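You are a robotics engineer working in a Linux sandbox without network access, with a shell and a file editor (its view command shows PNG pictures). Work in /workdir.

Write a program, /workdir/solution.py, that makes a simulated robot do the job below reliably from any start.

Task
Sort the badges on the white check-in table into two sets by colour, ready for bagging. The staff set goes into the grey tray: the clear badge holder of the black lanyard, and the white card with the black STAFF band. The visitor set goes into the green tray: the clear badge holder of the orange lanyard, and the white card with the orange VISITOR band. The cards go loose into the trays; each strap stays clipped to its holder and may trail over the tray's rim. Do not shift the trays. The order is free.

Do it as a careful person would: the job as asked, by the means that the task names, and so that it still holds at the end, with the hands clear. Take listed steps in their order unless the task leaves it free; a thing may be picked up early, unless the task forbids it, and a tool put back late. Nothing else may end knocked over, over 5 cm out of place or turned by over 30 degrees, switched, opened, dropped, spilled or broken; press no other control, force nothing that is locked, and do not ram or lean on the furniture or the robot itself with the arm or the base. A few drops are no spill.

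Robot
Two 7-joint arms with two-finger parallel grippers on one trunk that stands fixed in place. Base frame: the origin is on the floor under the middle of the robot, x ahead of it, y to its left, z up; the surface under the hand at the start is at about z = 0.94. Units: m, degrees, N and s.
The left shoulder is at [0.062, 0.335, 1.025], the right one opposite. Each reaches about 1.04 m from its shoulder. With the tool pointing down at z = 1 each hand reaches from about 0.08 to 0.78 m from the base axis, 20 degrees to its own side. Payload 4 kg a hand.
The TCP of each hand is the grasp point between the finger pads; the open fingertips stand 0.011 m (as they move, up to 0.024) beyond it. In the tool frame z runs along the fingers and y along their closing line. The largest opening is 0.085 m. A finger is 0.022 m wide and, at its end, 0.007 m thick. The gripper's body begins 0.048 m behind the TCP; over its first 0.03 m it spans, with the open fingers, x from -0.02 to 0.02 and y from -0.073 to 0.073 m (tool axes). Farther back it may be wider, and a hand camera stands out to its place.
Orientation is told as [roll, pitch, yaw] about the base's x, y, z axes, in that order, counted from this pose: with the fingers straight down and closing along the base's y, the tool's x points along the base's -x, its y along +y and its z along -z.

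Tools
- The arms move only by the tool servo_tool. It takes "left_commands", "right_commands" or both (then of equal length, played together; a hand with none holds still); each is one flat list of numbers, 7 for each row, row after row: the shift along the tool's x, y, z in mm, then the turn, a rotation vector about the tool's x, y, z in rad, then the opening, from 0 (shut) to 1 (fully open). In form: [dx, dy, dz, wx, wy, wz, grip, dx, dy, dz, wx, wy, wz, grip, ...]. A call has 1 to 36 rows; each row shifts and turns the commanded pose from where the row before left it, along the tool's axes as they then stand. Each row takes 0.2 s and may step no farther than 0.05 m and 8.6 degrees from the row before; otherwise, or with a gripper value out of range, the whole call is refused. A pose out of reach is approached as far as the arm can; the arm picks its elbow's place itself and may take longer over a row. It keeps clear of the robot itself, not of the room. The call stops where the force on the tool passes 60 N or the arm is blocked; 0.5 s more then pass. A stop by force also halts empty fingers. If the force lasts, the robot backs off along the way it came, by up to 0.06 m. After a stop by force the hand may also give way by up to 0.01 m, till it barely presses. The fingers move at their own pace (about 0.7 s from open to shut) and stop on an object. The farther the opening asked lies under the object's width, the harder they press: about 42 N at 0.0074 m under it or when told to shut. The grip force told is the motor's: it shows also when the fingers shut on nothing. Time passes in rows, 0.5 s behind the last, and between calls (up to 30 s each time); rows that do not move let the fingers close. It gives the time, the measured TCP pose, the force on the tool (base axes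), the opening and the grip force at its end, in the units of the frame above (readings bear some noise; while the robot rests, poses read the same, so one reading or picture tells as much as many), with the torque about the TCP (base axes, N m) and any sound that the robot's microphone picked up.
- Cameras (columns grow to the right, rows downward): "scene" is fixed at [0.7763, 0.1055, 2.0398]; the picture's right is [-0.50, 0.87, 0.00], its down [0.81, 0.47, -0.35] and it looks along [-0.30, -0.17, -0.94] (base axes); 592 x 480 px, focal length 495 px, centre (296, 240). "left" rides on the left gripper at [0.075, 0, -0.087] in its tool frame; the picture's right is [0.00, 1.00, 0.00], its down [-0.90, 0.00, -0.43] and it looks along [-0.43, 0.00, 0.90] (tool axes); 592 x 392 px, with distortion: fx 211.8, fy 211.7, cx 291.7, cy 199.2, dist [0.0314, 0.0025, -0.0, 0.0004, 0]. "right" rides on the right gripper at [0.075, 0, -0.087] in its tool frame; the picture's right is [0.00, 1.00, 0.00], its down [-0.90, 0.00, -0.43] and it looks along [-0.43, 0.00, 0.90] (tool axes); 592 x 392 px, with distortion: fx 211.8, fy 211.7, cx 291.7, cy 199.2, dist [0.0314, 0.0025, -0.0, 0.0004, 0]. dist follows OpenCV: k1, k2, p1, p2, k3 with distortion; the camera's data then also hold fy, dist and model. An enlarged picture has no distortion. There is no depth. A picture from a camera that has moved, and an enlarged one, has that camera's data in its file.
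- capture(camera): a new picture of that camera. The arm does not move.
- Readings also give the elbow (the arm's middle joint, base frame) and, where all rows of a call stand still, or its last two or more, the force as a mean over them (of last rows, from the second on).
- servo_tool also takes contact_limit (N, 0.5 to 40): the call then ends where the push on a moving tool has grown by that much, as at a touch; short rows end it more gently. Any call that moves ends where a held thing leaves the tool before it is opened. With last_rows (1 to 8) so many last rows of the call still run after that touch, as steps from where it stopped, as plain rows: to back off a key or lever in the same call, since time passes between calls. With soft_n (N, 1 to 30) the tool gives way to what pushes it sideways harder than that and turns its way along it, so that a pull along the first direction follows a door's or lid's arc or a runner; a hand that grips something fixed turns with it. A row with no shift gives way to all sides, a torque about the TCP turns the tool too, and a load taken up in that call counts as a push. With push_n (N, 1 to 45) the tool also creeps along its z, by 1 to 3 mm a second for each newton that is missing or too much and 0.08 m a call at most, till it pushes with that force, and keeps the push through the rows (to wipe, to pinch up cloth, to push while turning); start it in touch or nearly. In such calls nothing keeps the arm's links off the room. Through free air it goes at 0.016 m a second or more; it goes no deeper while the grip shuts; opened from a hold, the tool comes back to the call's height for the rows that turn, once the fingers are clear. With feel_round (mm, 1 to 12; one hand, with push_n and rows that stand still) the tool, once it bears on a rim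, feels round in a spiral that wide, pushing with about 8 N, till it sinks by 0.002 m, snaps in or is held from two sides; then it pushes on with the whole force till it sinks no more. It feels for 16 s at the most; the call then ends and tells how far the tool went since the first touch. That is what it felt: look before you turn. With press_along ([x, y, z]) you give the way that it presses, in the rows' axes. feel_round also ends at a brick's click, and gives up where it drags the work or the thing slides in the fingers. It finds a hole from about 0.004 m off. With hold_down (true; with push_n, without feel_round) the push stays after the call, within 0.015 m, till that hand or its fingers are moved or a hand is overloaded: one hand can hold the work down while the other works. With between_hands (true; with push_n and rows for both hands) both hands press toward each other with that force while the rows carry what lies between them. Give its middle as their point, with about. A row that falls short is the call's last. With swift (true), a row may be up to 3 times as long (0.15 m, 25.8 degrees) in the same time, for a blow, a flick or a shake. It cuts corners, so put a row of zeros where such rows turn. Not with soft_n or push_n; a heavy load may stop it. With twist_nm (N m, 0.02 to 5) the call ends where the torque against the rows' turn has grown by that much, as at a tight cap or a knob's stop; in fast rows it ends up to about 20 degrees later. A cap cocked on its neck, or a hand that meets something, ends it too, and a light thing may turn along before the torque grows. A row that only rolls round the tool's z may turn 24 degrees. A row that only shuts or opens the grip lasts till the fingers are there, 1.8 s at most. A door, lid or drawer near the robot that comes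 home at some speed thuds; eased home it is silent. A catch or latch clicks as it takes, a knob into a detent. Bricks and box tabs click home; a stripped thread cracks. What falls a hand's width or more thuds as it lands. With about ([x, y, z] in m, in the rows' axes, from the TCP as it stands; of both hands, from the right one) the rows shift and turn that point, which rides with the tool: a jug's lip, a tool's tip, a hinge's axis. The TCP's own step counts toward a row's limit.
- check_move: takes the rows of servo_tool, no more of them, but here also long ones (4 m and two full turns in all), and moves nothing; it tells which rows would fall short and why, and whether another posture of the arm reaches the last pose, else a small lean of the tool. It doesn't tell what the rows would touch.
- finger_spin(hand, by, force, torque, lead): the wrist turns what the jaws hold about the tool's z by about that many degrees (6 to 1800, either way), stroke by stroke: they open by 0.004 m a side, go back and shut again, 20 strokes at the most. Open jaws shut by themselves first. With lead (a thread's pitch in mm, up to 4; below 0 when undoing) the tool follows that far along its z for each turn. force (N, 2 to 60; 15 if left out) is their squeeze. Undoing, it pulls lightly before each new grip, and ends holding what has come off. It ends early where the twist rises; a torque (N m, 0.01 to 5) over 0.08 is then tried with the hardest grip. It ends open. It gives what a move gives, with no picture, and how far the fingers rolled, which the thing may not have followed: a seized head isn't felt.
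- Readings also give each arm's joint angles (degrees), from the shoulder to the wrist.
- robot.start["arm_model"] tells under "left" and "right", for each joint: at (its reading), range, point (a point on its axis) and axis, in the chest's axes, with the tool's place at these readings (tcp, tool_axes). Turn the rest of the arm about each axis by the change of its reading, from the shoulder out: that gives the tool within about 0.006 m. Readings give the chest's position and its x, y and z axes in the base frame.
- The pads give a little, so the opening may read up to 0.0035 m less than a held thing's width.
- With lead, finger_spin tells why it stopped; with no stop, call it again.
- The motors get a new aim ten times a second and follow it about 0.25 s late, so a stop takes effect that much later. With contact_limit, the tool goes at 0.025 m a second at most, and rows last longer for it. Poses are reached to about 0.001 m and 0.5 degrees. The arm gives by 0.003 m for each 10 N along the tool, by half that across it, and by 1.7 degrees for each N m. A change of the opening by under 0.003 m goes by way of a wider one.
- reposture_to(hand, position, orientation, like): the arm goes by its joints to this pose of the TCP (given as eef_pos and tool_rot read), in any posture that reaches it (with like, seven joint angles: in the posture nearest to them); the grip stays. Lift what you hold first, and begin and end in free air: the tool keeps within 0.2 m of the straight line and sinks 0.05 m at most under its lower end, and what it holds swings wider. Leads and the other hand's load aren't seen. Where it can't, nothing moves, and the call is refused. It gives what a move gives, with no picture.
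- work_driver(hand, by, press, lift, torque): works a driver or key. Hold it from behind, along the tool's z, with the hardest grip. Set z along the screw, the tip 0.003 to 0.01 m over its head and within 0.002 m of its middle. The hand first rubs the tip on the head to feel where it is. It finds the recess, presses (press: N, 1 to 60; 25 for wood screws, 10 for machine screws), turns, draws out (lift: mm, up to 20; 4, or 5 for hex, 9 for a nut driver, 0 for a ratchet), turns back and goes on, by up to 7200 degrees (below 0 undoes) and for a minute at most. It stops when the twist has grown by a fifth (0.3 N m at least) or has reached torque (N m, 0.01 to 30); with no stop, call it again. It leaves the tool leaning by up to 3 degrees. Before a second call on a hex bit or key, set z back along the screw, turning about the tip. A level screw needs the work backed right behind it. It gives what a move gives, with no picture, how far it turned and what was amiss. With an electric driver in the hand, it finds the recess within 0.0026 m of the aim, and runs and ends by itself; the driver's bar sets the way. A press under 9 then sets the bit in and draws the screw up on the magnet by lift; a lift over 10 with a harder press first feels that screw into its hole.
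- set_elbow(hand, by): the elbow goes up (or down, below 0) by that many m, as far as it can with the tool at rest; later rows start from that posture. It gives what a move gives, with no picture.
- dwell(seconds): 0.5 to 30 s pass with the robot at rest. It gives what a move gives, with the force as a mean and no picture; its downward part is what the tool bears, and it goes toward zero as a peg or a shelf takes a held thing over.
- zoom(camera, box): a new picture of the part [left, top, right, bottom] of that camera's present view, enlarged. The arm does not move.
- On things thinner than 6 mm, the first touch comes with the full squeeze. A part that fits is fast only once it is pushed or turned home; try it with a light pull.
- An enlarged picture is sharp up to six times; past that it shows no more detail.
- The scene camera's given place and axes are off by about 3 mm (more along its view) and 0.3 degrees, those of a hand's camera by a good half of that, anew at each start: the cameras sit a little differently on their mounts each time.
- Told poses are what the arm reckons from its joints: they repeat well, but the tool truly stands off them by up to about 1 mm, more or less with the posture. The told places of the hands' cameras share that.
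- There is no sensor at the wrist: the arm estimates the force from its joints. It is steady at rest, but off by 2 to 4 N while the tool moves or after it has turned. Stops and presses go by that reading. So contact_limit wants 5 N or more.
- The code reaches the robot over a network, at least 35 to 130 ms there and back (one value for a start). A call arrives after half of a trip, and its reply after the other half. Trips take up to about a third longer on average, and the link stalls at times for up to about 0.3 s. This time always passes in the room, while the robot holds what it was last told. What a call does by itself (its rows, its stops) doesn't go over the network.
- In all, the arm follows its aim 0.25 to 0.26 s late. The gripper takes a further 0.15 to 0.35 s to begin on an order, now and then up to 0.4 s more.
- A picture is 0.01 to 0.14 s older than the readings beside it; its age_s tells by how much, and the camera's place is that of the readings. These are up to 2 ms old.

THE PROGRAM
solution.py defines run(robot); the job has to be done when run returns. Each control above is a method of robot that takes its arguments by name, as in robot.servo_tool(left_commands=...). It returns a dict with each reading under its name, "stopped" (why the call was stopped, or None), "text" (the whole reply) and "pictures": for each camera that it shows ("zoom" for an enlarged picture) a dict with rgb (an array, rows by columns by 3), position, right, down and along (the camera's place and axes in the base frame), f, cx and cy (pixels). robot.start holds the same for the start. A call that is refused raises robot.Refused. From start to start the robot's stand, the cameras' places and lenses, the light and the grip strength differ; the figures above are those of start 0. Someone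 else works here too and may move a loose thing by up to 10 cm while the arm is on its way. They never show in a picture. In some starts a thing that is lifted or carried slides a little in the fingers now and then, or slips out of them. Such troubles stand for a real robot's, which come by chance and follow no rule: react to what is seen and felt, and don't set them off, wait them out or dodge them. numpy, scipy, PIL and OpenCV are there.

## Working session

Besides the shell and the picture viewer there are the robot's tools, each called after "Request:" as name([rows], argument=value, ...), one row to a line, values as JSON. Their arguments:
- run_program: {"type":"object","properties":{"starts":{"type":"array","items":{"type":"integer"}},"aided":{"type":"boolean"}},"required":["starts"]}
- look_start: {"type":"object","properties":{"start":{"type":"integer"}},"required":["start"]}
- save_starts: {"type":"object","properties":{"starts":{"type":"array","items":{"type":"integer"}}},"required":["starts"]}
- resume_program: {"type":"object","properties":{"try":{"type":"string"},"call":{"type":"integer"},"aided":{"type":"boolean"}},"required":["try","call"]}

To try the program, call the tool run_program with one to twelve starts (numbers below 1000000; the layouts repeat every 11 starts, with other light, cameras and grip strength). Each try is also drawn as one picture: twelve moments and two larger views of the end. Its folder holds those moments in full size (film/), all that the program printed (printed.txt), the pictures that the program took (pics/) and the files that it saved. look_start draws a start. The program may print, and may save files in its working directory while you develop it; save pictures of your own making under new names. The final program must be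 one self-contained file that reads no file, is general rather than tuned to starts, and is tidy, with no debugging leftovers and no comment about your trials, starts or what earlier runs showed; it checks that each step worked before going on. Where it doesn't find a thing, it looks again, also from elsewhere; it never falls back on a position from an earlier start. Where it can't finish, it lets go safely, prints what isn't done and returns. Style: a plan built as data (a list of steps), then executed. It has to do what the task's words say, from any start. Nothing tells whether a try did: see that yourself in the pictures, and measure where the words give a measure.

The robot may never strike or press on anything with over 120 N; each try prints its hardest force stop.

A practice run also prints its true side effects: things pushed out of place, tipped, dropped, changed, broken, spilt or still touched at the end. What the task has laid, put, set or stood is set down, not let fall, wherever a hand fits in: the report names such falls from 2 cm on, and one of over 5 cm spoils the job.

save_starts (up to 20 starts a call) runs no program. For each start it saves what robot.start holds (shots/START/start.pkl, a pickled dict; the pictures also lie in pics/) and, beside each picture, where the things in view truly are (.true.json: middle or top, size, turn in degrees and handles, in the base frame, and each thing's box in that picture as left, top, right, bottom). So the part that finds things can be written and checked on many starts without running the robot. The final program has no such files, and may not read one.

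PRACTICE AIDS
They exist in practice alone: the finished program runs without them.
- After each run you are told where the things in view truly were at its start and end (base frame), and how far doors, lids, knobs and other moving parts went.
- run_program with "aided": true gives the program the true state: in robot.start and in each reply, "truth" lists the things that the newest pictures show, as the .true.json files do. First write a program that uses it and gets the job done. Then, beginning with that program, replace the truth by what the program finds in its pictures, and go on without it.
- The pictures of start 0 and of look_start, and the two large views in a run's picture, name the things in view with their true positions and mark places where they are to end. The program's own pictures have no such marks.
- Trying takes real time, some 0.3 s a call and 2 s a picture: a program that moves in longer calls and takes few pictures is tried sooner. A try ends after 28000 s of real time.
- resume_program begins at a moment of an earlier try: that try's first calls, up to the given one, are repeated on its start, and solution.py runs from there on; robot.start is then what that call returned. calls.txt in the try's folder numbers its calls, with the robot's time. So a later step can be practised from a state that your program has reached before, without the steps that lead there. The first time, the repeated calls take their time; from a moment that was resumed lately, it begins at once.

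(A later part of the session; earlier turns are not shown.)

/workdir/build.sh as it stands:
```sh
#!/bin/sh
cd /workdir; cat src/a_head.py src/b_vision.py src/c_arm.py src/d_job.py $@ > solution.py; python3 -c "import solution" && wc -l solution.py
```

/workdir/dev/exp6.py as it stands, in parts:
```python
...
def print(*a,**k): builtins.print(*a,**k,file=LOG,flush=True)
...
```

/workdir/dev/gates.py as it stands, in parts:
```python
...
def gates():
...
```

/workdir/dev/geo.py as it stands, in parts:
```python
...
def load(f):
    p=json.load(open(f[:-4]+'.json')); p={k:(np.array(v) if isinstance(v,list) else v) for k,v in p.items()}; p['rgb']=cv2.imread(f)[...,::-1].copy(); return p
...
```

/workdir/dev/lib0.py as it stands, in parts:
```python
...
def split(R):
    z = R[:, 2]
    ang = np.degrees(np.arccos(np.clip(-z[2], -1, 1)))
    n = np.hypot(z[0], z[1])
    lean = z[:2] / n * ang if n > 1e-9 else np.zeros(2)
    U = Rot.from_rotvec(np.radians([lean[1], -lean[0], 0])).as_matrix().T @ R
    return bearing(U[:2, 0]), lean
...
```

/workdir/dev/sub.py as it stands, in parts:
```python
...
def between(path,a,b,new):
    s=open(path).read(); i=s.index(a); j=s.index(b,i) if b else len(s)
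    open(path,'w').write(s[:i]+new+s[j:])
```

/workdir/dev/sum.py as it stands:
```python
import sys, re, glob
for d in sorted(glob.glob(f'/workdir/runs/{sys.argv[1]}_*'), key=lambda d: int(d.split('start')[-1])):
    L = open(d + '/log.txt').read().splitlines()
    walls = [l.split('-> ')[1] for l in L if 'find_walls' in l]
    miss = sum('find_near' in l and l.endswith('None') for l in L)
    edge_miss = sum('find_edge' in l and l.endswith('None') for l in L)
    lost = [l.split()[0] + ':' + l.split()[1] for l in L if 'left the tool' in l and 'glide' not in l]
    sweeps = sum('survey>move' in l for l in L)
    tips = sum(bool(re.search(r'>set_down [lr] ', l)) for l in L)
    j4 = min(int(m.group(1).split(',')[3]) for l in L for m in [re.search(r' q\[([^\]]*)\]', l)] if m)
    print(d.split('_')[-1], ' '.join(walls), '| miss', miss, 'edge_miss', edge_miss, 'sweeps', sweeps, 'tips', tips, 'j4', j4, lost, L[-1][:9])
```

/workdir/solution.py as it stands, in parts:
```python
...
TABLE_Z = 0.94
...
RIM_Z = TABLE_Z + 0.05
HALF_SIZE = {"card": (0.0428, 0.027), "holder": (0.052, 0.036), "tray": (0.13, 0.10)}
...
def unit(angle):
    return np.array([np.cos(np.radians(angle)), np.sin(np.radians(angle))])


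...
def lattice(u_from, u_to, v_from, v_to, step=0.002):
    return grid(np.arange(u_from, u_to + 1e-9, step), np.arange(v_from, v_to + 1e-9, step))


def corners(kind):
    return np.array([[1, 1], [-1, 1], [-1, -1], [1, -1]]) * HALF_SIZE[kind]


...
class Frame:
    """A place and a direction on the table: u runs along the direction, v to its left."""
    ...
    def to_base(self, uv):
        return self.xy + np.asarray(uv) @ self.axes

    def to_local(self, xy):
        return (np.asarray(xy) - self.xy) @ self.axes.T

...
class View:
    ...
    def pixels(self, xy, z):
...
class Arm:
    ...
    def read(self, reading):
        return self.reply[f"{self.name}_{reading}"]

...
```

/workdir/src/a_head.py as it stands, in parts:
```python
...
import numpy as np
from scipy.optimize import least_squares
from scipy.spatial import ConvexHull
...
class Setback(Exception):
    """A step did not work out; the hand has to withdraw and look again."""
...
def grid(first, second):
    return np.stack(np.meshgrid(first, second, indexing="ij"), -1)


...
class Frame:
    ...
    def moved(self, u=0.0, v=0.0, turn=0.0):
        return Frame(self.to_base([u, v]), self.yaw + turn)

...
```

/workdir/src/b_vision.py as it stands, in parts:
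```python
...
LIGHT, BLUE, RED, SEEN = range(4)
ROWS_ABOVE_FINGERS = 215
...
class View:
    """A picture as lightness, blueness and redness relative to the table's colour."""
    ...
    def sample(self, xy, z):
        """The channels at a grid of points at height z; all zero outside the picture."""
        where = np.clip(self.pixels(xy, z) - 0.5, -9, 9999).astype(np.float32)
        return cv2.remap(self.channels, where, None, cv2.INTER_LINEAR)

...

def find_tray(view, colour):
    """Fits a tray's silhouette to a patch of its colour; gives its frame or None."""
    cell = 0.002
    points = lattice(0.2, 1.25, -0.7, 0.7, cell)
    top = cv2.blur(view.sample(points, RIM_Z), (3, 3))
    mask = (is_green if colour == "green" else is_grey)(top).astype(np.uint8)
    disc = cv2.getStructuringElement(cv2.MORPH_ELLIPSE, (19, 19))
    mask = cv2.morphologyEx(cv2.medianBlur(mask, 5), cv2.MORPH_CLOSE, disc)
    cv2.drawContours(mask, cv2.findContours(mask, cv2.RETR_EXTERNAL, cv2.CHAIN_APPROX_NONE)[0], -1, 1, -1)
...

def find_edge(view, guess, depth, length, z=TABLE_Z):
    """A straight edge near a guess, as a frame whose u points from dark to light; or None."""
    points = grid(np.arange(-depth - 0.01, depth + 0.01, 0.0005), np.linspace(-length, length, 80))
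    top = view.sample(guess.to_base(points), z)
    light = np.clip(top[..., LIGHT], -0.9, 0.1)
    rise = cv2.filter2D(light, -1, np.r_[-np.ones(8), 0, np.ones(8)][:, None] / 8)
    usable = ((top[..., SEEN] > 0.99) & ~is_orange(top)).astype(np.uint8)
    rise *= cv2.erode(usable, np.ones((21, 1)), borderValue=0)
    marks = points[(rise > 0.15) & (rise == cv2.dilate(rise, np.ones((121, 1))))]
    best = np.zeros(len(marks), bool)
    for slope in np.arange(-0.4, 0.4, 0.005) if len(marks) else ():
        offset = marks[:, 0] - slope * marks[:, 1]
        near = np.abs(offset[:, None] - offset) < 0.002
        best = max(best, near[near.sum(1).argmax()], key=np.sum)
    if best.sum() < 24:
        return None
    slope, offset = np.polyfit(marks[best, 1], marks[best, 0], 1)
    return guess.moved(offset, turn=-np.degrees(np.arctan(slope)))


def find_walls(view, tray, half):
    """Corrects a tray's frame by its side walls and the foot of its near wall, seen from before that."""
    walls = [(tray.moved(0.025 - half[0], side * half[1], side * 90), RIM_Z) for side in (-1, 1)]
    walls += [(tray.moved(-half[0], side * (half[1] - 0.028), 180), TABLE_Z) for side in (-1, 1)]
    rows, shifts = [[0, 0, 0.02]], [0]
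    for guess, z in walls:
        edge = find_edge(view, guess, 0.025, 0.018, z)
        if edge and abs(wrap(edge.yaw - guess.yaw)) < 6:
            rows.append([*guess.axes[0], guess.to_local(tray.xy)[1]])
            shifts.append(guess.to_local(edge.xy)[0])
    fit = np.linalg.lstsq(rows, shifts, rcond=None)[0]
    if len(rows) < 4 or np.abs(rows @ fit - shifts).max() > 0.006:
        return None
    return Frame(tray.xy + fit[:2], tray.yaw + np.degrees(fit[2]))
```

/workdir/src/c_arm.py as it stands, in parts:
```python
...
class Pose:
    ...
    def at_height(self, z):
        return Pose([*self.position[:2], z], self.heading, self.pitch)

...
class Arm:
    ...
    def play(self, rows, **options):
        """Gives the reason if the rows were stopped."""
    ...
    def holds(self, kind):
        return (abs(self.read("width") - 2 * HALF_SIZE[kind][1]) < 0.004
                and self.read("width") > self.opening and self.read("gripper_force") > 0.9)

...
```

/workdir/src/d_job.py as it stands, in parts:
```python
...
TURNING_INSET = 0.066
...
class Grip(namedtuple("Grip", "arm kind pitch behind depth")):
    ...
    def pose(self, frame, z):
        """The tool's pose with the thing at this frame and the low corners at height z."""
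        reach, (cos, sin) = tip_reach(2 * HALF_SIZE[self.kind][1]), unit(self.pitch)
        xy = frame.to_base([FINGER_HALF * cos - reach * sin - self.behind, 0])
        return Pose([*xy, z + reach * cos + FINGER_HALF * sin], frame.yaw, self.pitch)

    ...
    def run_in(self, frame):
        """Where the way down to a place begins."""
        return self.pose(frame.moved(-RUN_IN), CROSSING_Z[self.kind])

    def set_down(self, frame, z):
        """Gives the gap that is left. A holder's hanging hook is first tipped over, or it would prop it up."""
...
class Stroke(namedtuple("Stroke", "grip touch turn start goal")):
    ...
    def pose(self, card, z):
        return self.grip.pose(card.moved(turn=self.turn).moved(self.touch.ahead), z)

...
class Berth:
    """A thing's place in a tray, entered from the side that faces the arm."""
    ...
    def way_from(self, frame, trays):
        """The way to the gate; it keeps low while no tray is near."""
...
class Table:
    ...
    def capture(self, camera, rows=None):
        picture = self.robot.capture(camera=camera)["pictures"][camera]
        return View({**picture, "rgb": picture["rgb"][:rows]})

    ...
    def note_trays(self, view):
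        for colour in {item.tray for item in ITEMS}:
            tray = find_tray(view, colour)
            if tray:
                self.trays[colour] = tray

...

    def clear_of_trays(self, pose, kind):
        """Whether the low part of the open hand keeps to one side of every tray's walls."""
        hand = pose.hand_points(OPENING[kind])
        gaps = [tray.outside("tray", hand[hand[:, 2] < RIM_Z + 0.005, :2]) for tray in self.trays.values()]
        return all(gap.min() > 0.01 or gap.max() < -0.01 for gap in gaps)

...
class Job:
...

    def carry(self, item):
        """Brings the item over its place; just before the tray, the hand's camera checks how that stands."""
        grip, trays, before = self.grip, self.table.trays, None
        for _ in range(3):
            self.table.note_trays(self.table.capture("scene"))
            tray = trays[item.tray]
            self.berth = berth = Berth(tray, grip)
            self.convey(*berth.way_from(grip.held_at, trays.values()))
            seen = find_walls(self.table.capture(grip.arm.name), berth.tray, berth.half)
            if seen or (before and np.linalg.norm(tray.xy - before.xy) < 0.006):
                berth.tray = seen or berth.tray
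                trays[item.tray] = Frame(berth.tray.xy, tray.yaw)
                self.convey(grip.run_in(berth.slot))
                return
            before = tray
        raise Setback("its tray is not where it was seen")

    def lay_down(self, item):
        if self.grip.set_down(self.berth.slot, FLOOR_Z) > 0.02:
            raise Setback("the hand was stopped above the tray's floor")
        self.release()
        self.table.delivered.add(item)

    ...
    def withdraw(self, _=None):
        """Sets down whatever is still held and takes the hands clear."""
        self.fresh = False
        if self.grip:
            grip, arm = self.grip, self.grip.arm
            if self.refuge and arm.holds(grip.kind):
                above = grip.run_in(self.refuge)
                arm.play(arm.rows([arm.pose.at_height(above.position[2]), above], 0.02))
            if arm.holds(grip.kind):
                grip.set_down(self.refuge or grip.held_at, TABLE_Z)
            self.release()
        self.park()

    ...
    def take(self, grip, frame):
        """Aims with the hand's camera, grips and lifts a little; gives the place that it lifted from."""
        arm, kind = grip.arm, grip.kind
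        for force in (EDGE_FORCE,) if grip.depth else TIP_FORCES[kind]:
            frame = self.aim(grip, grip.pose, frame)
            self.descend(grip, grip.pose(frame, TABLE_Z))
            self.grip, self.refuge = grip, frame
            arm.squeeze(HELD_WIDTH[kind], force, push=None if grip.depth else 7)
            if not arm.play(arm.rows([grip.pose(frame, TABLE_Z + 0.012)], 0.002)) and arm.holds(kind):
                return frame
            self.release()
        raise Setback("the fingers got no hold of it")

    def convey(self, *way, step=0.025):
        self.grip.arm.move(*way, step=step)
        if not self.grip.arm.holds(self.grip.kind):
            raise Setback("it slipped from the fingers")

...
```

View /workdir/viz/s.png

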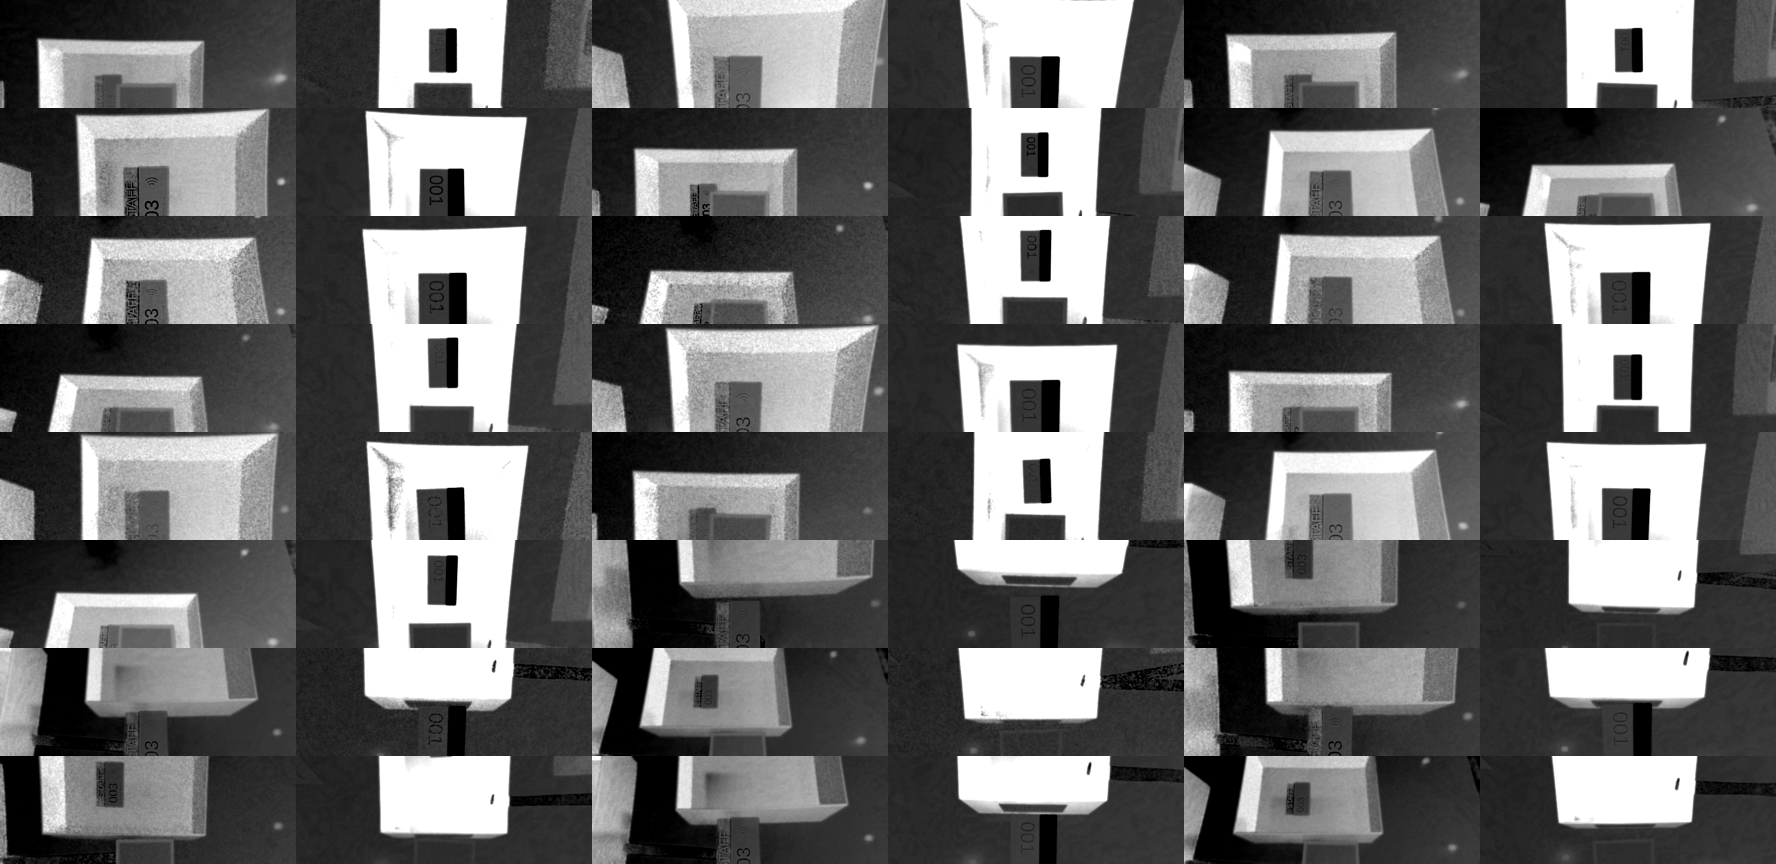

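```bash
cd /workdir && cat dev/sub.py && python3 - <<'EOF'
s=open('src/b_vision.py').read()
a=s.index('def find_tray('); b=s.index('def find_edge('); c=s.index('def find_walls(')
new_tray='''def silhouette(view, tray):
    """A tray's outline in a view, at the height of its rim: the outward normals and offsets of its sides."""
    rim = tray.to_base(corners("tray"))
    foot = view.eye[:2] + (rim - view.eye[:2]) * (view.eye[2] - RIM_Z) / (view.eye[2] - TABLE_Z)
    sides = ConvexHull(np.vstack([rim, foot])).equations
    return sides[:, :2], sides[:, 2]


def fit_silhouette(view, guess, outline, tolerance):
    """The tray that fits the points of an outline best, and how far outside it each of them lies."""
    def misfit(pose):
        normals, offsets = silhouette(view, Frame(pose[:2], pose[2]))
        return (outline @ normals.T + offsets).max(1)

    fit = least_squares(misfit, [*guess.xy, guess.yaw], loss="cauchy", f_scale=tolerance, x_scale=[1, 1, 500])
    return Frame(fit.x[:2], fit.x[2]), fit.fun


def find_tray(view, colour):
    """Fits a tray to a patch of its colour; gives its frame or None."""
    cell = 0.002
    points = lattice(0.2, 1.25, -0.7, 0.7, cell)
    top = cv2.blur(view.sample(points, RIM_Z), (3, 3))
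    mask = (is_green if colour == "green" else is_grey)(top).astype(np.uint8)
    disc = cv2.getStructuringElement(cv2.MORPH_ELLIPSE, (19, 19))
    mask = cv2.morphologyEx(cv2.medianBlur(mask, 5), cv2.MORPH_CLOSE, disc)
    cv2.drawContours(mask, cv2.findContours(mask, cv2.RETR_EXTERNAL, cv2.CHAIN_APPROX_NONE)[0], -1, 1, -1)
    mask = cv2.morphologyEx(mask, cv2.MORPH_OPEN, disc)
    well_seen = cv2.erode(top[..., SEEN], np.ones((7, 7))) > 0.99
    best, most = None, 0.42
    for contour in cv2.findContours(mask, cv2.RETR_EXTERNAL, cv2.CHAIN_APPROX_NONE)[0]:
        columns, rows = contour[::2, 0].T
        outline = points[rows, columns][well_seen[rows, columns]]
        if not 0.025 < cv2.contourArea(contour) * cell ** 2 < 0.085 or len(outline) < 80:
            continue
        middle, _, yaw = cv2.minAreaRect(outline.astype(np.float32))
        for turn in (0, 90):
            tray, misfit = fit_silhouette(view, Frame(middle, yaw + turn), outline, 0.003)
            matched = np.sum(np.abs(misfit) < 0.005) * 2 * cell
            if matched > most and np.mean(misfit > 0.015) < 0.15:
                best, most = tray, matched
    return best


def find_tray_near(view, colour, guess):
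    """The exact frame of a tray that stands at about a guess and shows a corner at least; or None."""
    normals, offsets = silhouette(view, guess)
    rays = unit(np.arange(0, 360, 2)).T
    reach = 1 / (rays @ normals.T / -(normals @ guess.xy + offsets)).max(1)
    points = guess.xy + (reach + np.arange(-0.04, 0.04, 0.0005)[:, None])[..., None] * rays
    top = view.sample(points, RIM_Z)
    tint = np.clip(-top[..., RED] if colour == "green" else top[..., BLUE] - top[..., RED] / 2, 0, 0.3)
    fall = cv2.filter2D(tint, -1, np.r_[np.ones(10), 0, -np.ones(10)][:, None] / 10)
    fall *= cv2.erode(top[..., SEEN], np.ones((25, 1)), borderValue=0) > 0.99
    outline = points[fall.argmax(0), np.arange(len(rays))][fall.max(0) > 0.05]
    if len(outline) < 30:
        return None
    tray, misfit = fit_silhouette(view, fit_silhouette(view, guess, outline, 0.005)[0], outline, 0.001)
    beyond = np.abs(tray.to_local(outline[np.abs(misfit) < 0.002])) - HALF_SIZE["tray"]
    return tray if np.bincount(beyond.argmax(1), minlength=2).min() >= 10 else None


'''
s=s[:a]+new_tray+s[b:c]
open('src/b_vision.py','w').write(s)
s=open('src/d_job.py').read()
old=s[s.index('            self.berth = berth = Berth(tray, grip)'):s.index('            before = tray')]
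new='''            self.convey(*Berth(tray, grip).way_from(grip.held_at, trays.values()))
            seen = find_tray_near(self.table.capture(grip.arm.name, ROWS_ABOVE_FINGERS), item.tray, tray)
            if seen or (before and np.linalg.norm(tray.xy - before.xy) < 0.006):
                trays[item.tray] = seen or tray
                self.berth = Berth(trays[item.tray], grip)
                self.convey(grip.run_in(self.berth.slot))
                return
'''
open('src/d_job.py','w').write(s.replace(old,new))
s=open('dev/harness.py').read().replace('find_walls','find_tray_near'); open('dev/harness.py','w').write(s)
s=open('dev/sum.py').read().replace('find_walls','find_tray_near'); open('dev/sum.py','w').write(s)
EOF
./build.sh dev/harness.py; cat > dev/tg.py <<'EOF'
from dev.gates import *
import solution as S
rng=np.random.default_rng(0)
for f,colour,guess,truth in list(gates()):
    p=load(f); p['rgb']=p['rgb'][:215]; v=S.View(p); out=[]
    for k in range(5):
        g=S.Frame(guess[:2],guess[2]) if k==0 else S.Frame(truth+rng.uniform(-1,1,2)*(0.016 if k<3 else 0.07),guess[2]+rng.uniform(-2,2))
        t=S.find_tray_near(v,colour,g)
        out.append('      None      ' if t is None else f"{(t.xy[0]-truth[0])*1e3:5.1f} {(t.xy[1]-truth[1])*1e3:5.1f} {(t.yaw+45)%90-45:4.1f}")
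    if '022_' in f or '018_start2' in f or '021_' in f: print(f.split('runs/')[1][:-4].replace('/pics',''),' | '.join(out))
EOF
python3 -m dev.tg
```

```text
def sub(path, pairs):
    s=open(path).read()
    for a,b in pairs:
        assert s.count(a)==1,(path,a,s.count(a))
        s=s.replace(a,b)
    open(path,'w').write(s)
def between(path,a,b,new):
    s=open(path).read(); i=s.index(a); j=s.index(b,i) if b else len(s)
    open(path,'w').write(s[:i]+new+s[j:])
1079 solution.py
018_start28/063_right       None       |       None       |       None       |       None       |       None      
018_start28/122_left       None       |       None       |       None       |       None       |       None      
018_start28/157_right   0.4   0.3  0.1 |   0.4   0.1  0.1 |   0.4   0.3  0.1 |   0.4  23.6  0.1 |  -2.3   0.5  0.4
018_start28/192_left       None       |       None       |       None       |       None       |       None      
018_start29/062_right  -4.2  -1.8 -0.2 |  -4.2  -0.2 -0.1 |  -4.2  -2.1 -0.2 |  -3.3  -0.2  0.2 |       None      
018_start29/121_left   0.6  -1.4  0.6 |   0.7  -1.6  0.6 |   0.6  -1.5  0.7 |       None       |       None      
018_start29/156_right  -5.0   0.3  0.0 |  -5.0  -4.9  0.0 |  -5.0   0.3 -0.0 |       None       |  -5.1  22.5 -0.0
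018_start29/191_left       None       |       None       |       None       |       None       |       None      
022_start28/060_right   2.4  -0.5 -0.2 |   2.6  -0.7 -0.1 |   2.5  -0.5 -0.1 |       None       |       None      
022_start28/118_left       None       |       None       |       None       |       None       |       None      
022_start28/152_right  14.2   0.4  0.2 |  14.2   0.5  0.3 |  14.3   0.4  0.2 |  14.5   0.3  0.3 |       None      
022_start28/185_left  -0.3  -0.6  0.3 |  -0.2  -0.6  0.2 |  -0.1   0.6 -0.1 |   9.7   1.7  0.5 |   9.4  -0.2 -0.3
022_start30/060_right   2.1  -0.6 -0.3 |   2.2  -0.5 -0.4 |   2.1  -0.6 -0.2 |  19.0   5.1  5.6 |  15.9  39.4 -0.8
022_start30/118_left  -1.3   0.6 -0.1 |  -1.3   0.5 -0.2 |  -1.4   0.7 -0.1 |       None       |       None      
022_start30/151_right   2.2   1.1 -0.2 |   2.2   1.1 -0.2 |   2.0   1.2 -0.2 |   2.6  22.4 -0.5 |  20.5   1.0  0.6
022_start30/183_left   5.2  -0.2 -0.4 |   5.1   0.4 -0.0 |   5.2  -0.2 -0.3 |   5.4  -0.2 -0.4 |       None      
022_start33/059_right       None       |       None       |       None       |       None       |       None      
022_start33/117_left       None       |       None       |       None       |       None       |       None      
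022_start33/150_right   6.2  -2.9  0.3 |   6.2  -2.9  0.3 |   6.2  -3.0  0.2 |       None       |       None      
022_start33/182_left   8.0  -1.2  0.3 |   7.9  -3.2 -0.5 |   8.0  -1.1  0.3 |   8.0  -1.2  0.3 |   8.0  -2.9 -0.5
022_start35/060_right   2.7  -1.5 -0.0 |   2.7  -1.5 -0.0 |   2.6  -1.4  0.0 |       None       |   7.5  -3.9 -2.6
022_start35/119_left   2.5   0.5  0.1 |   2.5   0.5  0.1 |   2.5   0.4  0.1 |       None       |       None      
022_start35/153_right   2.1  -1.5 -0.5 |   2.2  -1.5 -0.5 |   2.4  -1.6 -0.4 |   0.2  -1.5 -0.8 |       None      
022_start35/187_left   9.5  -0.1  0.1 |   9.5   0.1  0.3 |   3.4  -0.1  0.1 |       None       |   3.0  -0.1  0.1
```

```bash
cd /workdir && cat > dev/tg2.py <<'EOF'
from dev.gates import *
import solution as S
tiles=[]
for f,colour,guess,truth in list(gates()):
    if not any(k in f for k in ('022_start28/pics/152','022_start28/pics/118','022_start33/pics/059','022_start33/pics/150','022_start33/pics/182','022_start35/pics/187')): continue
    p=load(f); print(f,p.get('age_s')); p['rgb']=p['rgb'][:215]; v=S.View(p)
    c=v.channels
    t=-c[...,2] if colour=='green' else c[...,1]-c[...,2]/2
    ims=[cv2.convertScaleAbs(p['rgb'][...,::-1],alpha=1.6), cv2.cvtColor(np.clip((t+0.1)/0.6*255,0,255).astype(np.uint8),cv2.COLOR_GRAY2BGR)]
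    T=S.Frame(truth,0 if colour=='green' else 90)
    row=[]
    for im in ims:
        im=cv2.resize(im,None,fx=1.5,fy=1.5)
        for z,col in((S.RIM_Z,(0,0,255)),(S.TABLE_Z,(0,255,255))):
            C=T.to_base(S.corners('tray'))
            for a,b in zip(C,np.roll(C,1,0)):
                for q in v.pixels(np.linspace(a,b,25),z): cv2.circle(im,tuple(int(x) for x in q*1.5),1,col,-1)
        row.append(im[90:])
    tiles.append(np.hstack(row))
cv2.imwrite('viz/s.png',np.vstack(tiles))
EOF
python3 -m dev.tg2
```

```text
/workdir/runs/022_start28/pics/118_left.png 0.023
/workdir/runs/022_start28/pics/152_right.png 0.042
/workdir/runs/022_start33/pics/059_right.png 0.033
/workdir/runs/022_start33/pics/150_right.png 0.036
/workdir/runs/022_start33/pics/182_left.png 0.048
/workdir/runs/022_start35/pics/187_left.png 0.041
```

View /workdir/viz/s.png

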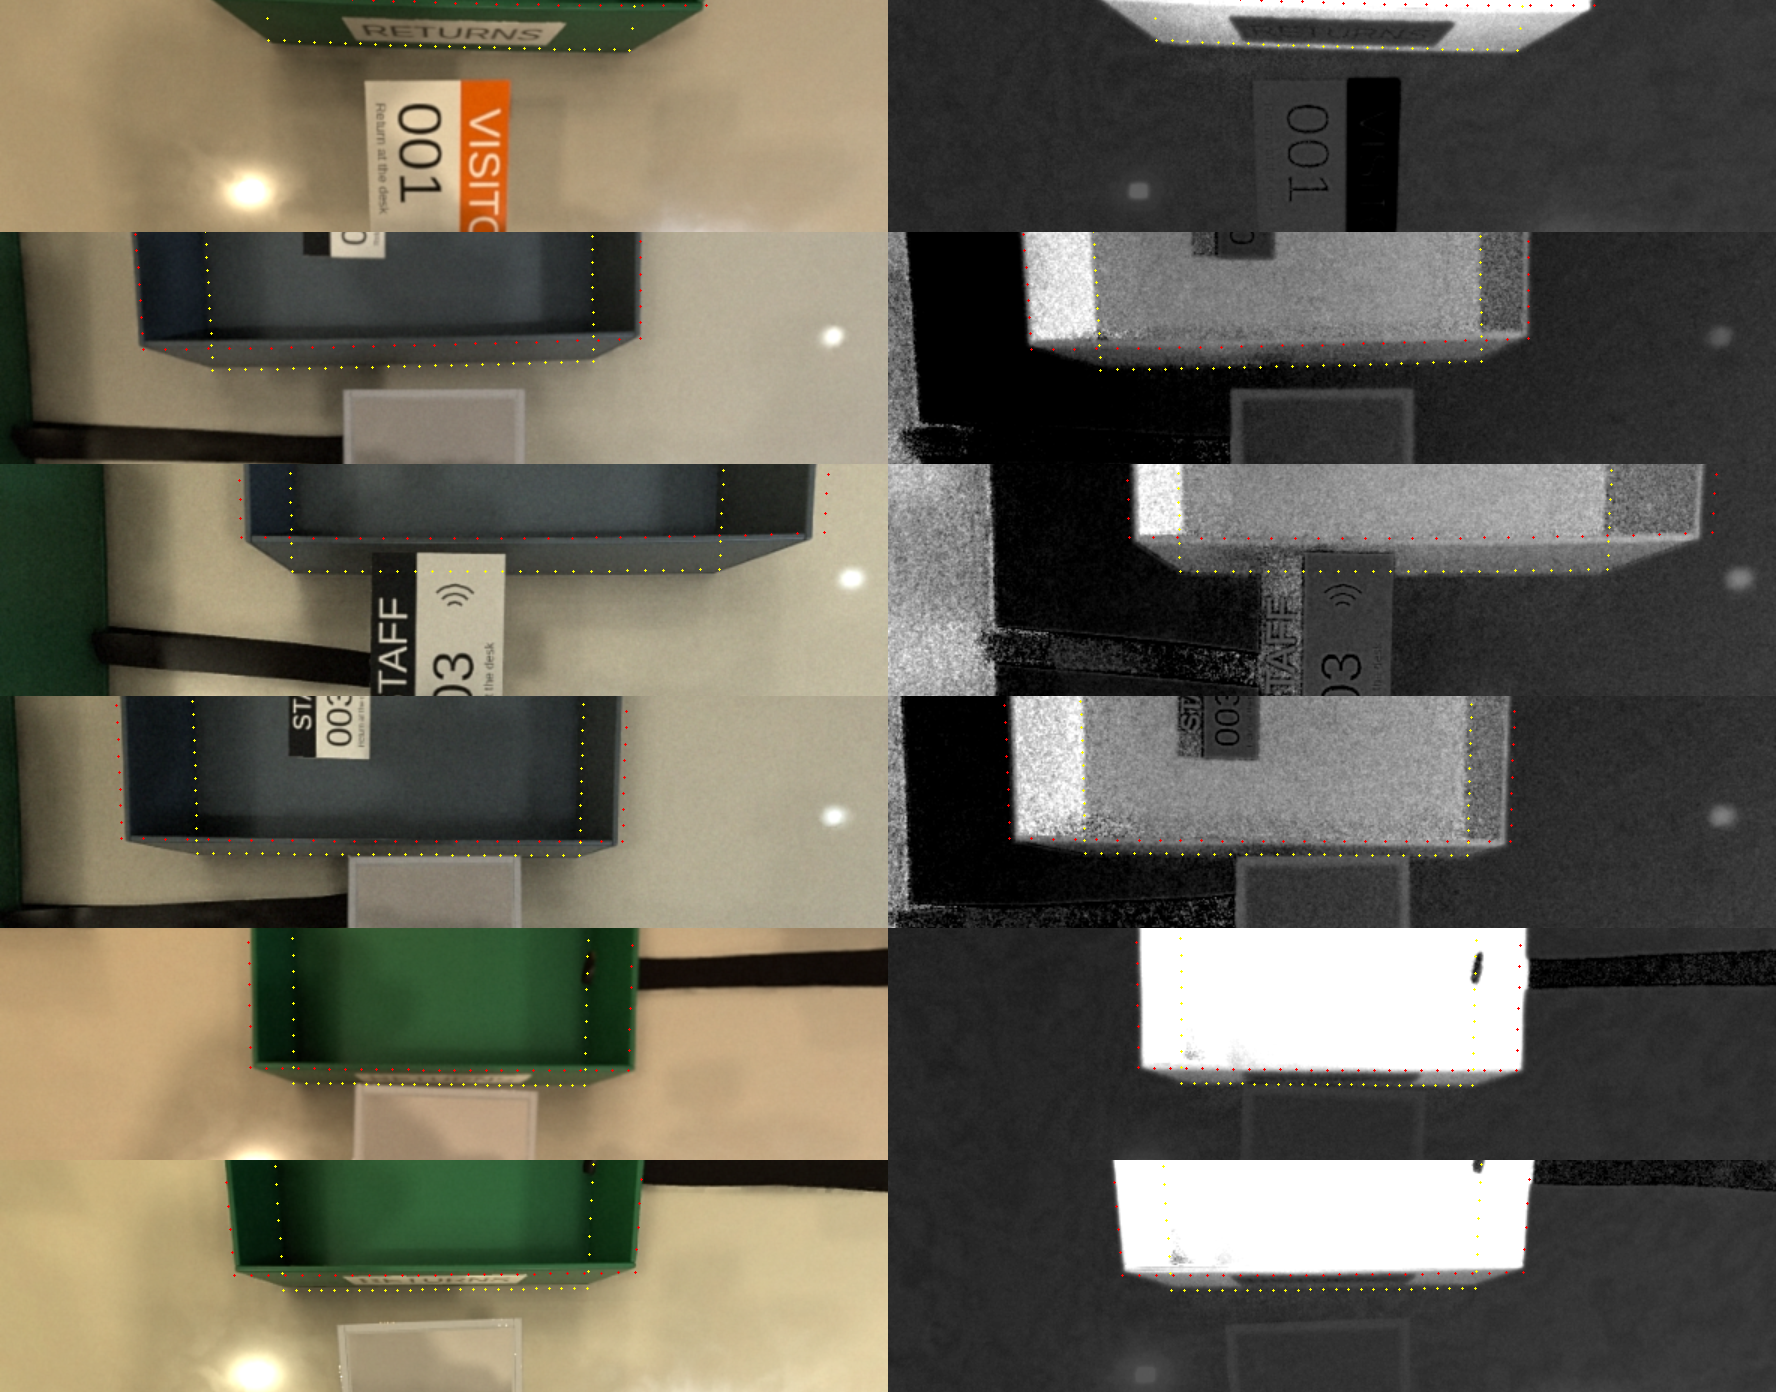

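```bash
cd /workdir && python3 - <<'EOF'
s=open('src/b_vision.py').read()
o=open('dev/src_v1/b_vision.py').read()
a=s.index('def silhouette('); b=s.index('def find_edge(')
new='''def find_tray(view, colour):
    """Fits a tray's silhouette to a patch of its colour; gives its frame or None."""
    cell = 0.002
    points = lattice(0.2, 1.25, -0.7, 0.7, cell)
    top = cv2.blur(view.sample(points, RIM_Z), (3, 3))
    mask = (is_green if colour == "green" else is_grey)(top).astype(np.uint8)
    disc = cv2.getStructuringElement(cv2.MORPH_ELLIPSE, (19, 19))
    mask = cv2.morphologyEx(cv2.medianBlur(mask, 5), cv2.MORPH_CLOSE, disc)
    cv2.drawContours(mask, cv2.findContours(mask, cv2.RETR_EXTERNAL, cv2.CHAIN_APPROX_NONE)[0], -1, 1, -1)
    mask = cv2.morphologyEx(mask, cv2.MORPH_OPEN, disc)
    well_seen = cv2.erode(top[..., SEEN], np.ones((7, 7))) > 0.99
    shrink = (view.eye[2] - RIM_Z) / (view.eye[2] - TABLE_Z)

    def misfit(pose, outline):
        rim = Frame(pose[:2], pose[2]).to_base(corners("tray"))
        foot = view.eye[:2] + (rim - view.eye[:2]) * shrink
        hull = ConvexHull(np.vstack([rim, foot])).equations
        return (outline @ hull[:, :2].T + hull[:, 2]).max(1)

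    best, most = None, 0.42
    for contour in cv2.findContours(mask, cv2.RETR_EXTERNAL, cv2.CHAIN_APPROX_NONE)[0]:
        columns, rows = contour[::2, 0].T
        outline = points[rows, columns][well_seen[rows, columns]]
        if not 0.025 < cv2.contourArea(contour) * cell ** 2 < 0.085 or len(outline) < 80:
            continue
        middle, _, yaw = cv2.minAreaRect(outline.astype(np.float32))
        for turn in (0, 90):
            fit = least_squares(misfit, [*middle, yaw + turn], args=(outline,), loss="cauchy",
                                f_scale=0.003, x_scale=[1, 1, 500])
            matched = np.sum(np.abs(fit.fun) < 0.005) * 2 * cell
            if matched > most and np.mean(fit.fun > 0.015) < 0.15:
                best, most = Frame(fit.x[:2], fit.x[2]), matched
    return best


def wall_contrast(view, colour, tray, axis, shifts):
    """How sharply a tray's colour ends at two opposite walls, for each shift of the tray across them."""
    half, axes = np.roll(HALF_SIZE["tray"], axis), np.roll(tray.axes, axis, 0)
    edges = [(side, RIM_Z) for side in (-1, 1)]
    edges += [(side, TABLE_Z) for side in (-1, 1) if side * axes[0] @ (view.eye[:2] - tray.xy) > half[0]]
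    total, count = np.zeros(len(shifts)), 10
    for side, z in edges:
        top = view.sample(tray.xy + grid(side * half[0] + shifts, np.arange(-half[1], half[1], 0.002)) @ axes, z)
        top = top[:, top[..., SEEN].min(0) > 0.99]
        tint = -top[..., RED] / 2 if colour == "green" else top[..., BLUE] - top[..., RED] / 2
        total -= side * np.clip(tint, 0, 0.35).sum(1)
        count += top.shape[1]
    return gaussian_filter1d(total / count, 2.5, order=1, mode="nearest")


def find_tray_near(view, colour, guess):
    """The exact frame of a tray that stands at about this one; or None."""
    shifts, best, most = np.arange(-0.03, 0.03, 0.001), None, 0
    for turn in np.arange(-3, 3.1, 0.5):
        tray = guess.moved(turn=turn)
        contrast = np.array([wall_contrast(view, colour, tray, axis, shifts) for axis in (0, 1)])
        if contrast.max(1).min() > 0.0 and contrast.max(1).sum() > most:
            best, most = tray.moved(*shifts[contrast.argmax(1)]), contrast.max(1).sum()
            best.c=contrast.max(1)
    return best


'''
s=s[:a]+new+s[b:]
open('src/b_vision.py','w').write(s)
from dev.sub import sub
sub('src/a_head.py',[('from scipy.optimize','from scipy.ndimage import gaussian_filter1d\nfrom scipy.optimize')])
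sub('dev/tg.py',[('''{(t.yaw+45)%90-45:4.1f}")''','''{(t.yaw+45)%90-45:4.1f} ({t.c[0]*1e3:2.0f} {t.c[1]*1e3:2.0f})")''')])
EOF
./build.sh dev/harness.py; python3 -m dev.tg
```

```text
1080 solution.py
018_start28/063_right       None       |       None       |       None       |       None       | -94.3  -1.5  1.2 (31  0)
018_start28/122_left       None       |       None       |       None       |       None       |       None      
018_start28/157_right   0.2  -0.2  0.1 (34 45) |   0.4   0.0 -0.1 (31 42) |  -0.1   0.3 -0.0 (34 45) |  -0.2  24.3  0.4 (13 39) |  -9.7   3.4 -4.5 (27  6)
018_start28/192_left       None       |       None       |       None       |       None       |       None      
018_start29/062_right       None       |       None       |       None       |       None       | -45.0  41.1  0.4 ( 8  1)
018_start29/121_left       None       |       None       |       None       |       None       |       None      
018_start29/156_right  -5.4  -4.7  0.0 (24 45) |  -5.0  -5.3  0.1 (24 46) |  -4.7  -4.4  0.0 (24 44) |       None       |  -4.7  22.6 -0.1 (13 39)
018_start29/191_left       None       |       None       |       None       | -38.8  27.3 -1.9 ( 0  0) |       None      
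022_start28/060_right   2.2  -1.3 -0.6 (37 15) |   1.7  -1.7 -0.8 (34 15) |   2.3  -1.6 -0.9 (34 15) | -88.6  45.3 -4.0 ( 5  1) | -27.3  44.4  1.1 ( 5  0)
022_start28/118_left  -2.3   0.7  0.0 (17 23) |  14.9  -4.4 -2.7 (19 27) |  15.4   5.7  3.6 (19 25) | -57.3 -26.6  4.6 ( 0  1) |  15.4   6.0  3.5 (19 26)
022_start28/152_right   1.2  -0.3 -0.4 (31 11) |   1.1  -0.8 -0.4 (32 12) |   1.2  -0.2 -0.2 (31 11) |  15.4  -0.1 -0.2 (31  6) | -30.0 -72.6 -5.1 ( 0  2)
022_start28/185_left  -2.3   0.9  0.4 (18 30) |  -2.1   0.8  0.5 (19 33) |  -2.5   0.5  0.1 (18 33) |  -2.5   0.6  0.4 (19 33) |  17.1   6.4  4.8 ( 3 29)
022_start30/060_right   1.7  -0.9 -0.5 (34 10) |   1.4  -0.9 -0.6 (32 10) |   1.7  -1.3 -0.6 (34  9) |  29.4   0.5  1.2 (32  2) |  33.9  38.1 -2.4 (10  3)
022_start30/118_left  -2.6   0.4 -0.1 (16 43) |  -2.5   0.7 -0.1 (15 42) |  -2.7   1.1 -0.1 (15 42) |  23.3  -0.0 -0.6 ( 6 23) |  -5.2 -15.0  1.8 (10  1)
022_start30/151_right   0.6   0.5 -0.3 (34 11) |   1.3   0.7 -0.3 (34 11) |   1.5   1.1 -0.5 (34 11) |  -3.5  23.1  2.0 ( 6  9) |  92.9   0.6 -0.3 (34  0)
022_start30/183_left  -1.1   0.2 -0.3 (19 46) |  -0.8   0.6  0.3 (19 43) |  -0.8   0.2 -0.3 (19 41) |  -0.9   0.7  0.1 (19 37) |  -0.8 -29.6  0.3 (15  1)
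022_start33/059_right  -3.0  -3.9 -0.5 (39 13) |  -3.4  -3.3  0.2 (39 12) |  -2.6  -4.2 -0.8 (40 13) |  20.2   0.8  4.0 (32  6) |  15.1 -54.8 -0.2 ( 2  9)
022_start33/117_left   0.2  -2.1 -0.1 (17 38) |  -0.5  -1.1  0.3 (17 34) |  -0.4  -1.0  0.1 (18 37) |  -0.8  27.6 -0.3 (14  4) |  16.5  24.3 -2.0 (15 10)
022_start33/150_right  -1.4  -3.8 -0.7 (24 13) |  -1.4  -4.0 -0.8 (23 12) |   6.3  -2.4  0.6 (24 12) |  28.3 -96.5 -1.3 ( 1  0) |       None      
022_start33/182_left   0.4  -2.3 -0.1 (18 46) |   0.1  -1.7  0.2 (18 41) |   0.1  -1.6  0.4 (16 46) |   0.2  -2.5 -0.1 (18 45) |  12.4  -0.9  1.3 ( 7 44)
022_start35/060_right   2.4  -2.4 -0.5 (33  9) |   2.5  -3.2 -1.1 (33 10) |   2.6  -3.0 -0.8 (29  9) |   1.2 -68.3 -1.0 ( 2  7) |  35.6  -4.4 -1.9 (30  1)
022_start35/119_left   0.7   1.5  0.9 (17 42) |   1.0   0.4  0.2 (16 41) |   1.0   0.0 -0.3 (16 41) |   0.4  29.6  0.1 (13  5) |  29.3  33.8 -0.3 ( 7  0)
022_start35/153_right   0.5  -1.7 -0.6 (32 10) |   0.3  -2.0 -0.6 (32 10) |   0.6  -2.0 -0.4 (32 10) | -62.5  -4.5  4.3 (16  0) | -72.6  26.7 -3.8 ( 4  1)
022_start35/187_left   1.1   0.3  0.6 (19 44) |   1.8  -0.1  0.3 (18 45) |   1.4   0.1  0.4 (19 45) |  18.5  -5.6 -2.0 ( 3  6) |       None      
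```

```bash
cd /workdir && python3 - <<'EOF'
from dev.sub import sub, between
between('src/b_vision.py','def wall_contrast','def find_edge','''def wall_contrast(view, colour, tray, axis, shifts):
    """How sharply a tray's colour ends at two opposite walls, for each shift of the tray across them."""
    half, axes = np.roll(HALF_SIZE["tray"], axis), np.roll(tray.axes, axis, 0)
    edges = [(side, RIM_Z) for side in (-1, 1)]
    edges += [(side, TABLE_Z) for side in (-1, 1) if side * axes[0] @ (view.eye[:2] - tray.xy) > half[0]]
    contrast = np.zeros(len(shifts))
    for side, z in edges:
        top = view.sample(tray.xy + grid(side * half[0] + shifts, np.arange(-half[1], half[1], 0.002)) @ axes, z)
        tint = np.clip(-top[..., RED] / 2 if colour == "green" else top[..., BLUE] - top[..., RED] / 2, 0, 0.35)
        well_seen = cv2.erode(top[..., SEEN], np.ones((3, 1))) > 0.99
        contrast -= side * (np.gradient(tint, axis=0) * well_seen).sum(1)
    return gaussian_filter1d(contrast, 3, mode="constant")


def find_tray_near(view, colour, guess):
    """The exact frame of a tray that stands at about this one; or None."""
    shifts, best, most = np.arange(-0.025, 0.025, 0.001), None, 0
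    for turn in np.arange(-2.5, 2.6, 0.5):
        tray = guess.moved(turn=turn)
        contrast = np.array([wall_contrast(view, colour, tray, axis, shifts) for axis in (0, 1)])
        if contrast.max(1).min() > 0.0 and contrast.max(1).sum() > most:
            best, most = tray.moved(*shifts[contrast.argmax(1)]), contrast.max(1).sum()
            best.c=contrast.max(1)/100
    return best


''')
EOF
./build.sh dev/harness.py; python3 -m dev.tg | grep 022_
```

```text
1079 solution.py
022_start28/060_right   2.1  -2.4 -1.1 (17 34) |   1.7  -1.7 -0.8 (17 34) |   2.3  -1.6 -0.9 (17 35) | -41.9  43.0 -1.0 ( 5  1) | -38.5  42.3 -1.9 ( 6  1)
022_start28/118_left  -3.2   0.8  0.5 (32 11) |  -2.8  -0.0  0.3 (34  8) |  -3.1   0.4  0.1 (34  6) | -53.8 -58.3  3.6 ( 0  0) |  -2.4   0.5  0.5 (34  7)
022_start28/152_right   1.2  -0.3 -0.4 (30 27) |   2.1  -0.7 -0.9 (26 28) |   1.3  -0.3 -0.7 (29 27) |  18.6  -2.3 -2.2 (16  6) | -29.9 -70.6 -1.1 ( 0  3)
022_start28/185_left  -2.3   0.9  0.4 (33 33) |  -2.1  -0.1  0.0 (34 30) |  -2.5   0.5  0.1 (32 32) |  -2.5   0.6  0.4 (35 31) |  24.3   6.1  4.3 ( 2 16)
022_start30/060_right   1.7  -1.9 -1.0 (28 25) |   2.2  -2.0 -1.1 (29 23) |   1.9  -1.2 -1.1 (26 23) |  29.4   0.5  1.2 (15  5) |  37.1  41.0  0.1 ( 3  4)
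022_start30/118_left  -2.6   0.4 -0.1 (30 25) |  -2.5   0.7 -0.1 (30 21) |  -2.7   1.1 -0.1 (28 21) |  28.6   9.8  4.9 ( 2  4) | -18.6 -16.8  0.3 ( 6  0)
022_start30/151_right   0.6   0.5 -0.3 (51 28) |   1.3   0.7 -0.3 (50 26) |   1.5   1.1 -0.5 (48 28) |   0.5  22.3 -0.5 (12 19) |       None      
022_start30/183_left  -1.1   0.2  0.2 (36 39) |  -0.9  -0.5 -0.2 (36 40) |  -0.9   0.3  0.2 (36 40) |  -1.8  -0.5 -0.4 (28 40) |   2.6 -33.1 -3.2 (28  2)
022_start33/059_right  -3.0  -3.9 -0.5 (13 31) |  -3.3  -3.1 -0.3 (13 30) |  -2.7  -3.3 -0.3 (15 29) |  23.2   1.0  4.0 ( 7  4) |  14.9 -66.6 -0.7 ( 0 18)
022_start33/117_left   0.2  -1.2  0.4 (32 19) |  -0.5  -2.2 -0.2 (33 23) |  -0.4  -1.0  0.1 (33 18) |  -0.8  27.6 -0.3 (26  3) |  16.9  27.1 -0.5 (25  3)
022_start33/150_right  -1.4  -3.8 -0.7 (25 31) |  -1.4  -3.0 -0.8 (28 30) |   5.3  -2.4  0.6 (26 29) |  82.0 -54.3 -0.3 ( 0  1) | -37.4  28.6  4.6 ( 0  0)
022_start33/182_left   0.4  -1.4  0.4 (34 45) |   0.1  -2.8 -0.3 (33 49) |   0.1  -1.6  0.4 (31 47) |   0.2  -2.5 -0.1 (33 44) |  31.5  -1.4  0.8 ( 2 32)
022_start35/060_right   2.4  -3.4 -1.0 (27 23) |   2.5  -3.2 -1.1 (26 22) |   1.6  -3.0 -0.8 (27 21) |   1.2 -68.3 -1.0 ( 1 17) |  36.2  -6.1 -3.4 (10  3)
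022_start35/119_left   0.7   0.5  0.4 (32 24) |   1.0   0.4  0.2 (30 19) |   0.9   0.9  0.2 (31 17) |   0.4  30.6  0.1 (25  3) |  33.8  52.6 -2.3 ( 1  0)
022_start35/153_right   0.5  -1.7 -0.6 (48 26) |   0.3  -2.0 -0.6 (44 24) |   0.5  -2.0 -0.9 (46 25) | -15.3  -1.4 -0.2 (49 13) | -48.0  41.1 -1.3 ( 1  1)
022_start35/187_left   2.1   0.3  0.6 (36 37) |   1.8  -0.1  0.3 (33 36) |   1.5  -0.9 -0.1 (35 37) |  32.3 -49.3  3.5 ( 2  0) | -30.1  -1.0 -0.9 ( 0 37)
```

```bash
cd /workdir && python3 - <<'EOF'
from dev.sub import sub, between
sub('src/b_vision.py',[('contrast.max(1).min() > 0.0 ','contrast.max(1).min() > 0.5 '),('            best.c=contrast.max(1)/100\n','')])
between('src/d_job.py','    def carry(self, item):','    def lay_down','''    def carry(self, item):
        """Brings the item over its place; just before the tray, both cameras check how that stands."""
        grip, table, tray = self.grip, self.table, None
        for _ in range(4):
            table.note_trays(table.capture("scene"))
            if tray and np.linalg.norm(table.trays[item.tray].xy - tray.xy) < 0.012:
                break
            tray = table.trays[item.tray]
            self.convey(*Berth(tray, grip).way_from(grip.held_at, table.trays.values()))
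        else:
            raise Setback("its tray does not stay where it was seen")
        tray = find_tray_near(table.capture(grip.arm.name, ROWS_ABOVE_FINGERS), item.tray, tray) or tray
        table.trays[item.tray], self.berth = tray, Berth(tray, grip)
        self.convey(grip.run_in(self.berth.slot))

''')
sub('src/d_job.py',[('self.grip, self.refuge = grip, frame\n','self.grip, self.refuge = grip, self.table.well_inside(frame)\n'),
('    def clear_of_trays(self','''    def well_inside(self, frame):
        """The frame, moved in from the table's edge if it is near that."""
        return Frame(frame.xy + self.edge.axes[0] * max(TURNING_INSET - self.edge.to_local(frame.xy)[0], 0), frame.yaw)

    def clear_of_trays(self'''),
('''            if self.refuge and arm.holds(grip.kind):
                above = grip.run_in(self.refuge)
                arm.play(arm.rows([arm.pose.at_height(above.position[2]), above], 0.02))
            if arm.holds(grip.kind):
                grip.set_down(self.refuge or grip.held_at, TABLE_Z)
''','''            above = grip.run_in(self.refuge)
            if arm.holds(grip.kind) and not arm.play(arm.rows([arm.pose.at_height(above.position[2]), above], 0.02)):
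                grip.set_down(self.refuge, TABLE_Z)
''')])
EOF
./build.sh dev/harness.py
```

```text
1079 solution.py
```

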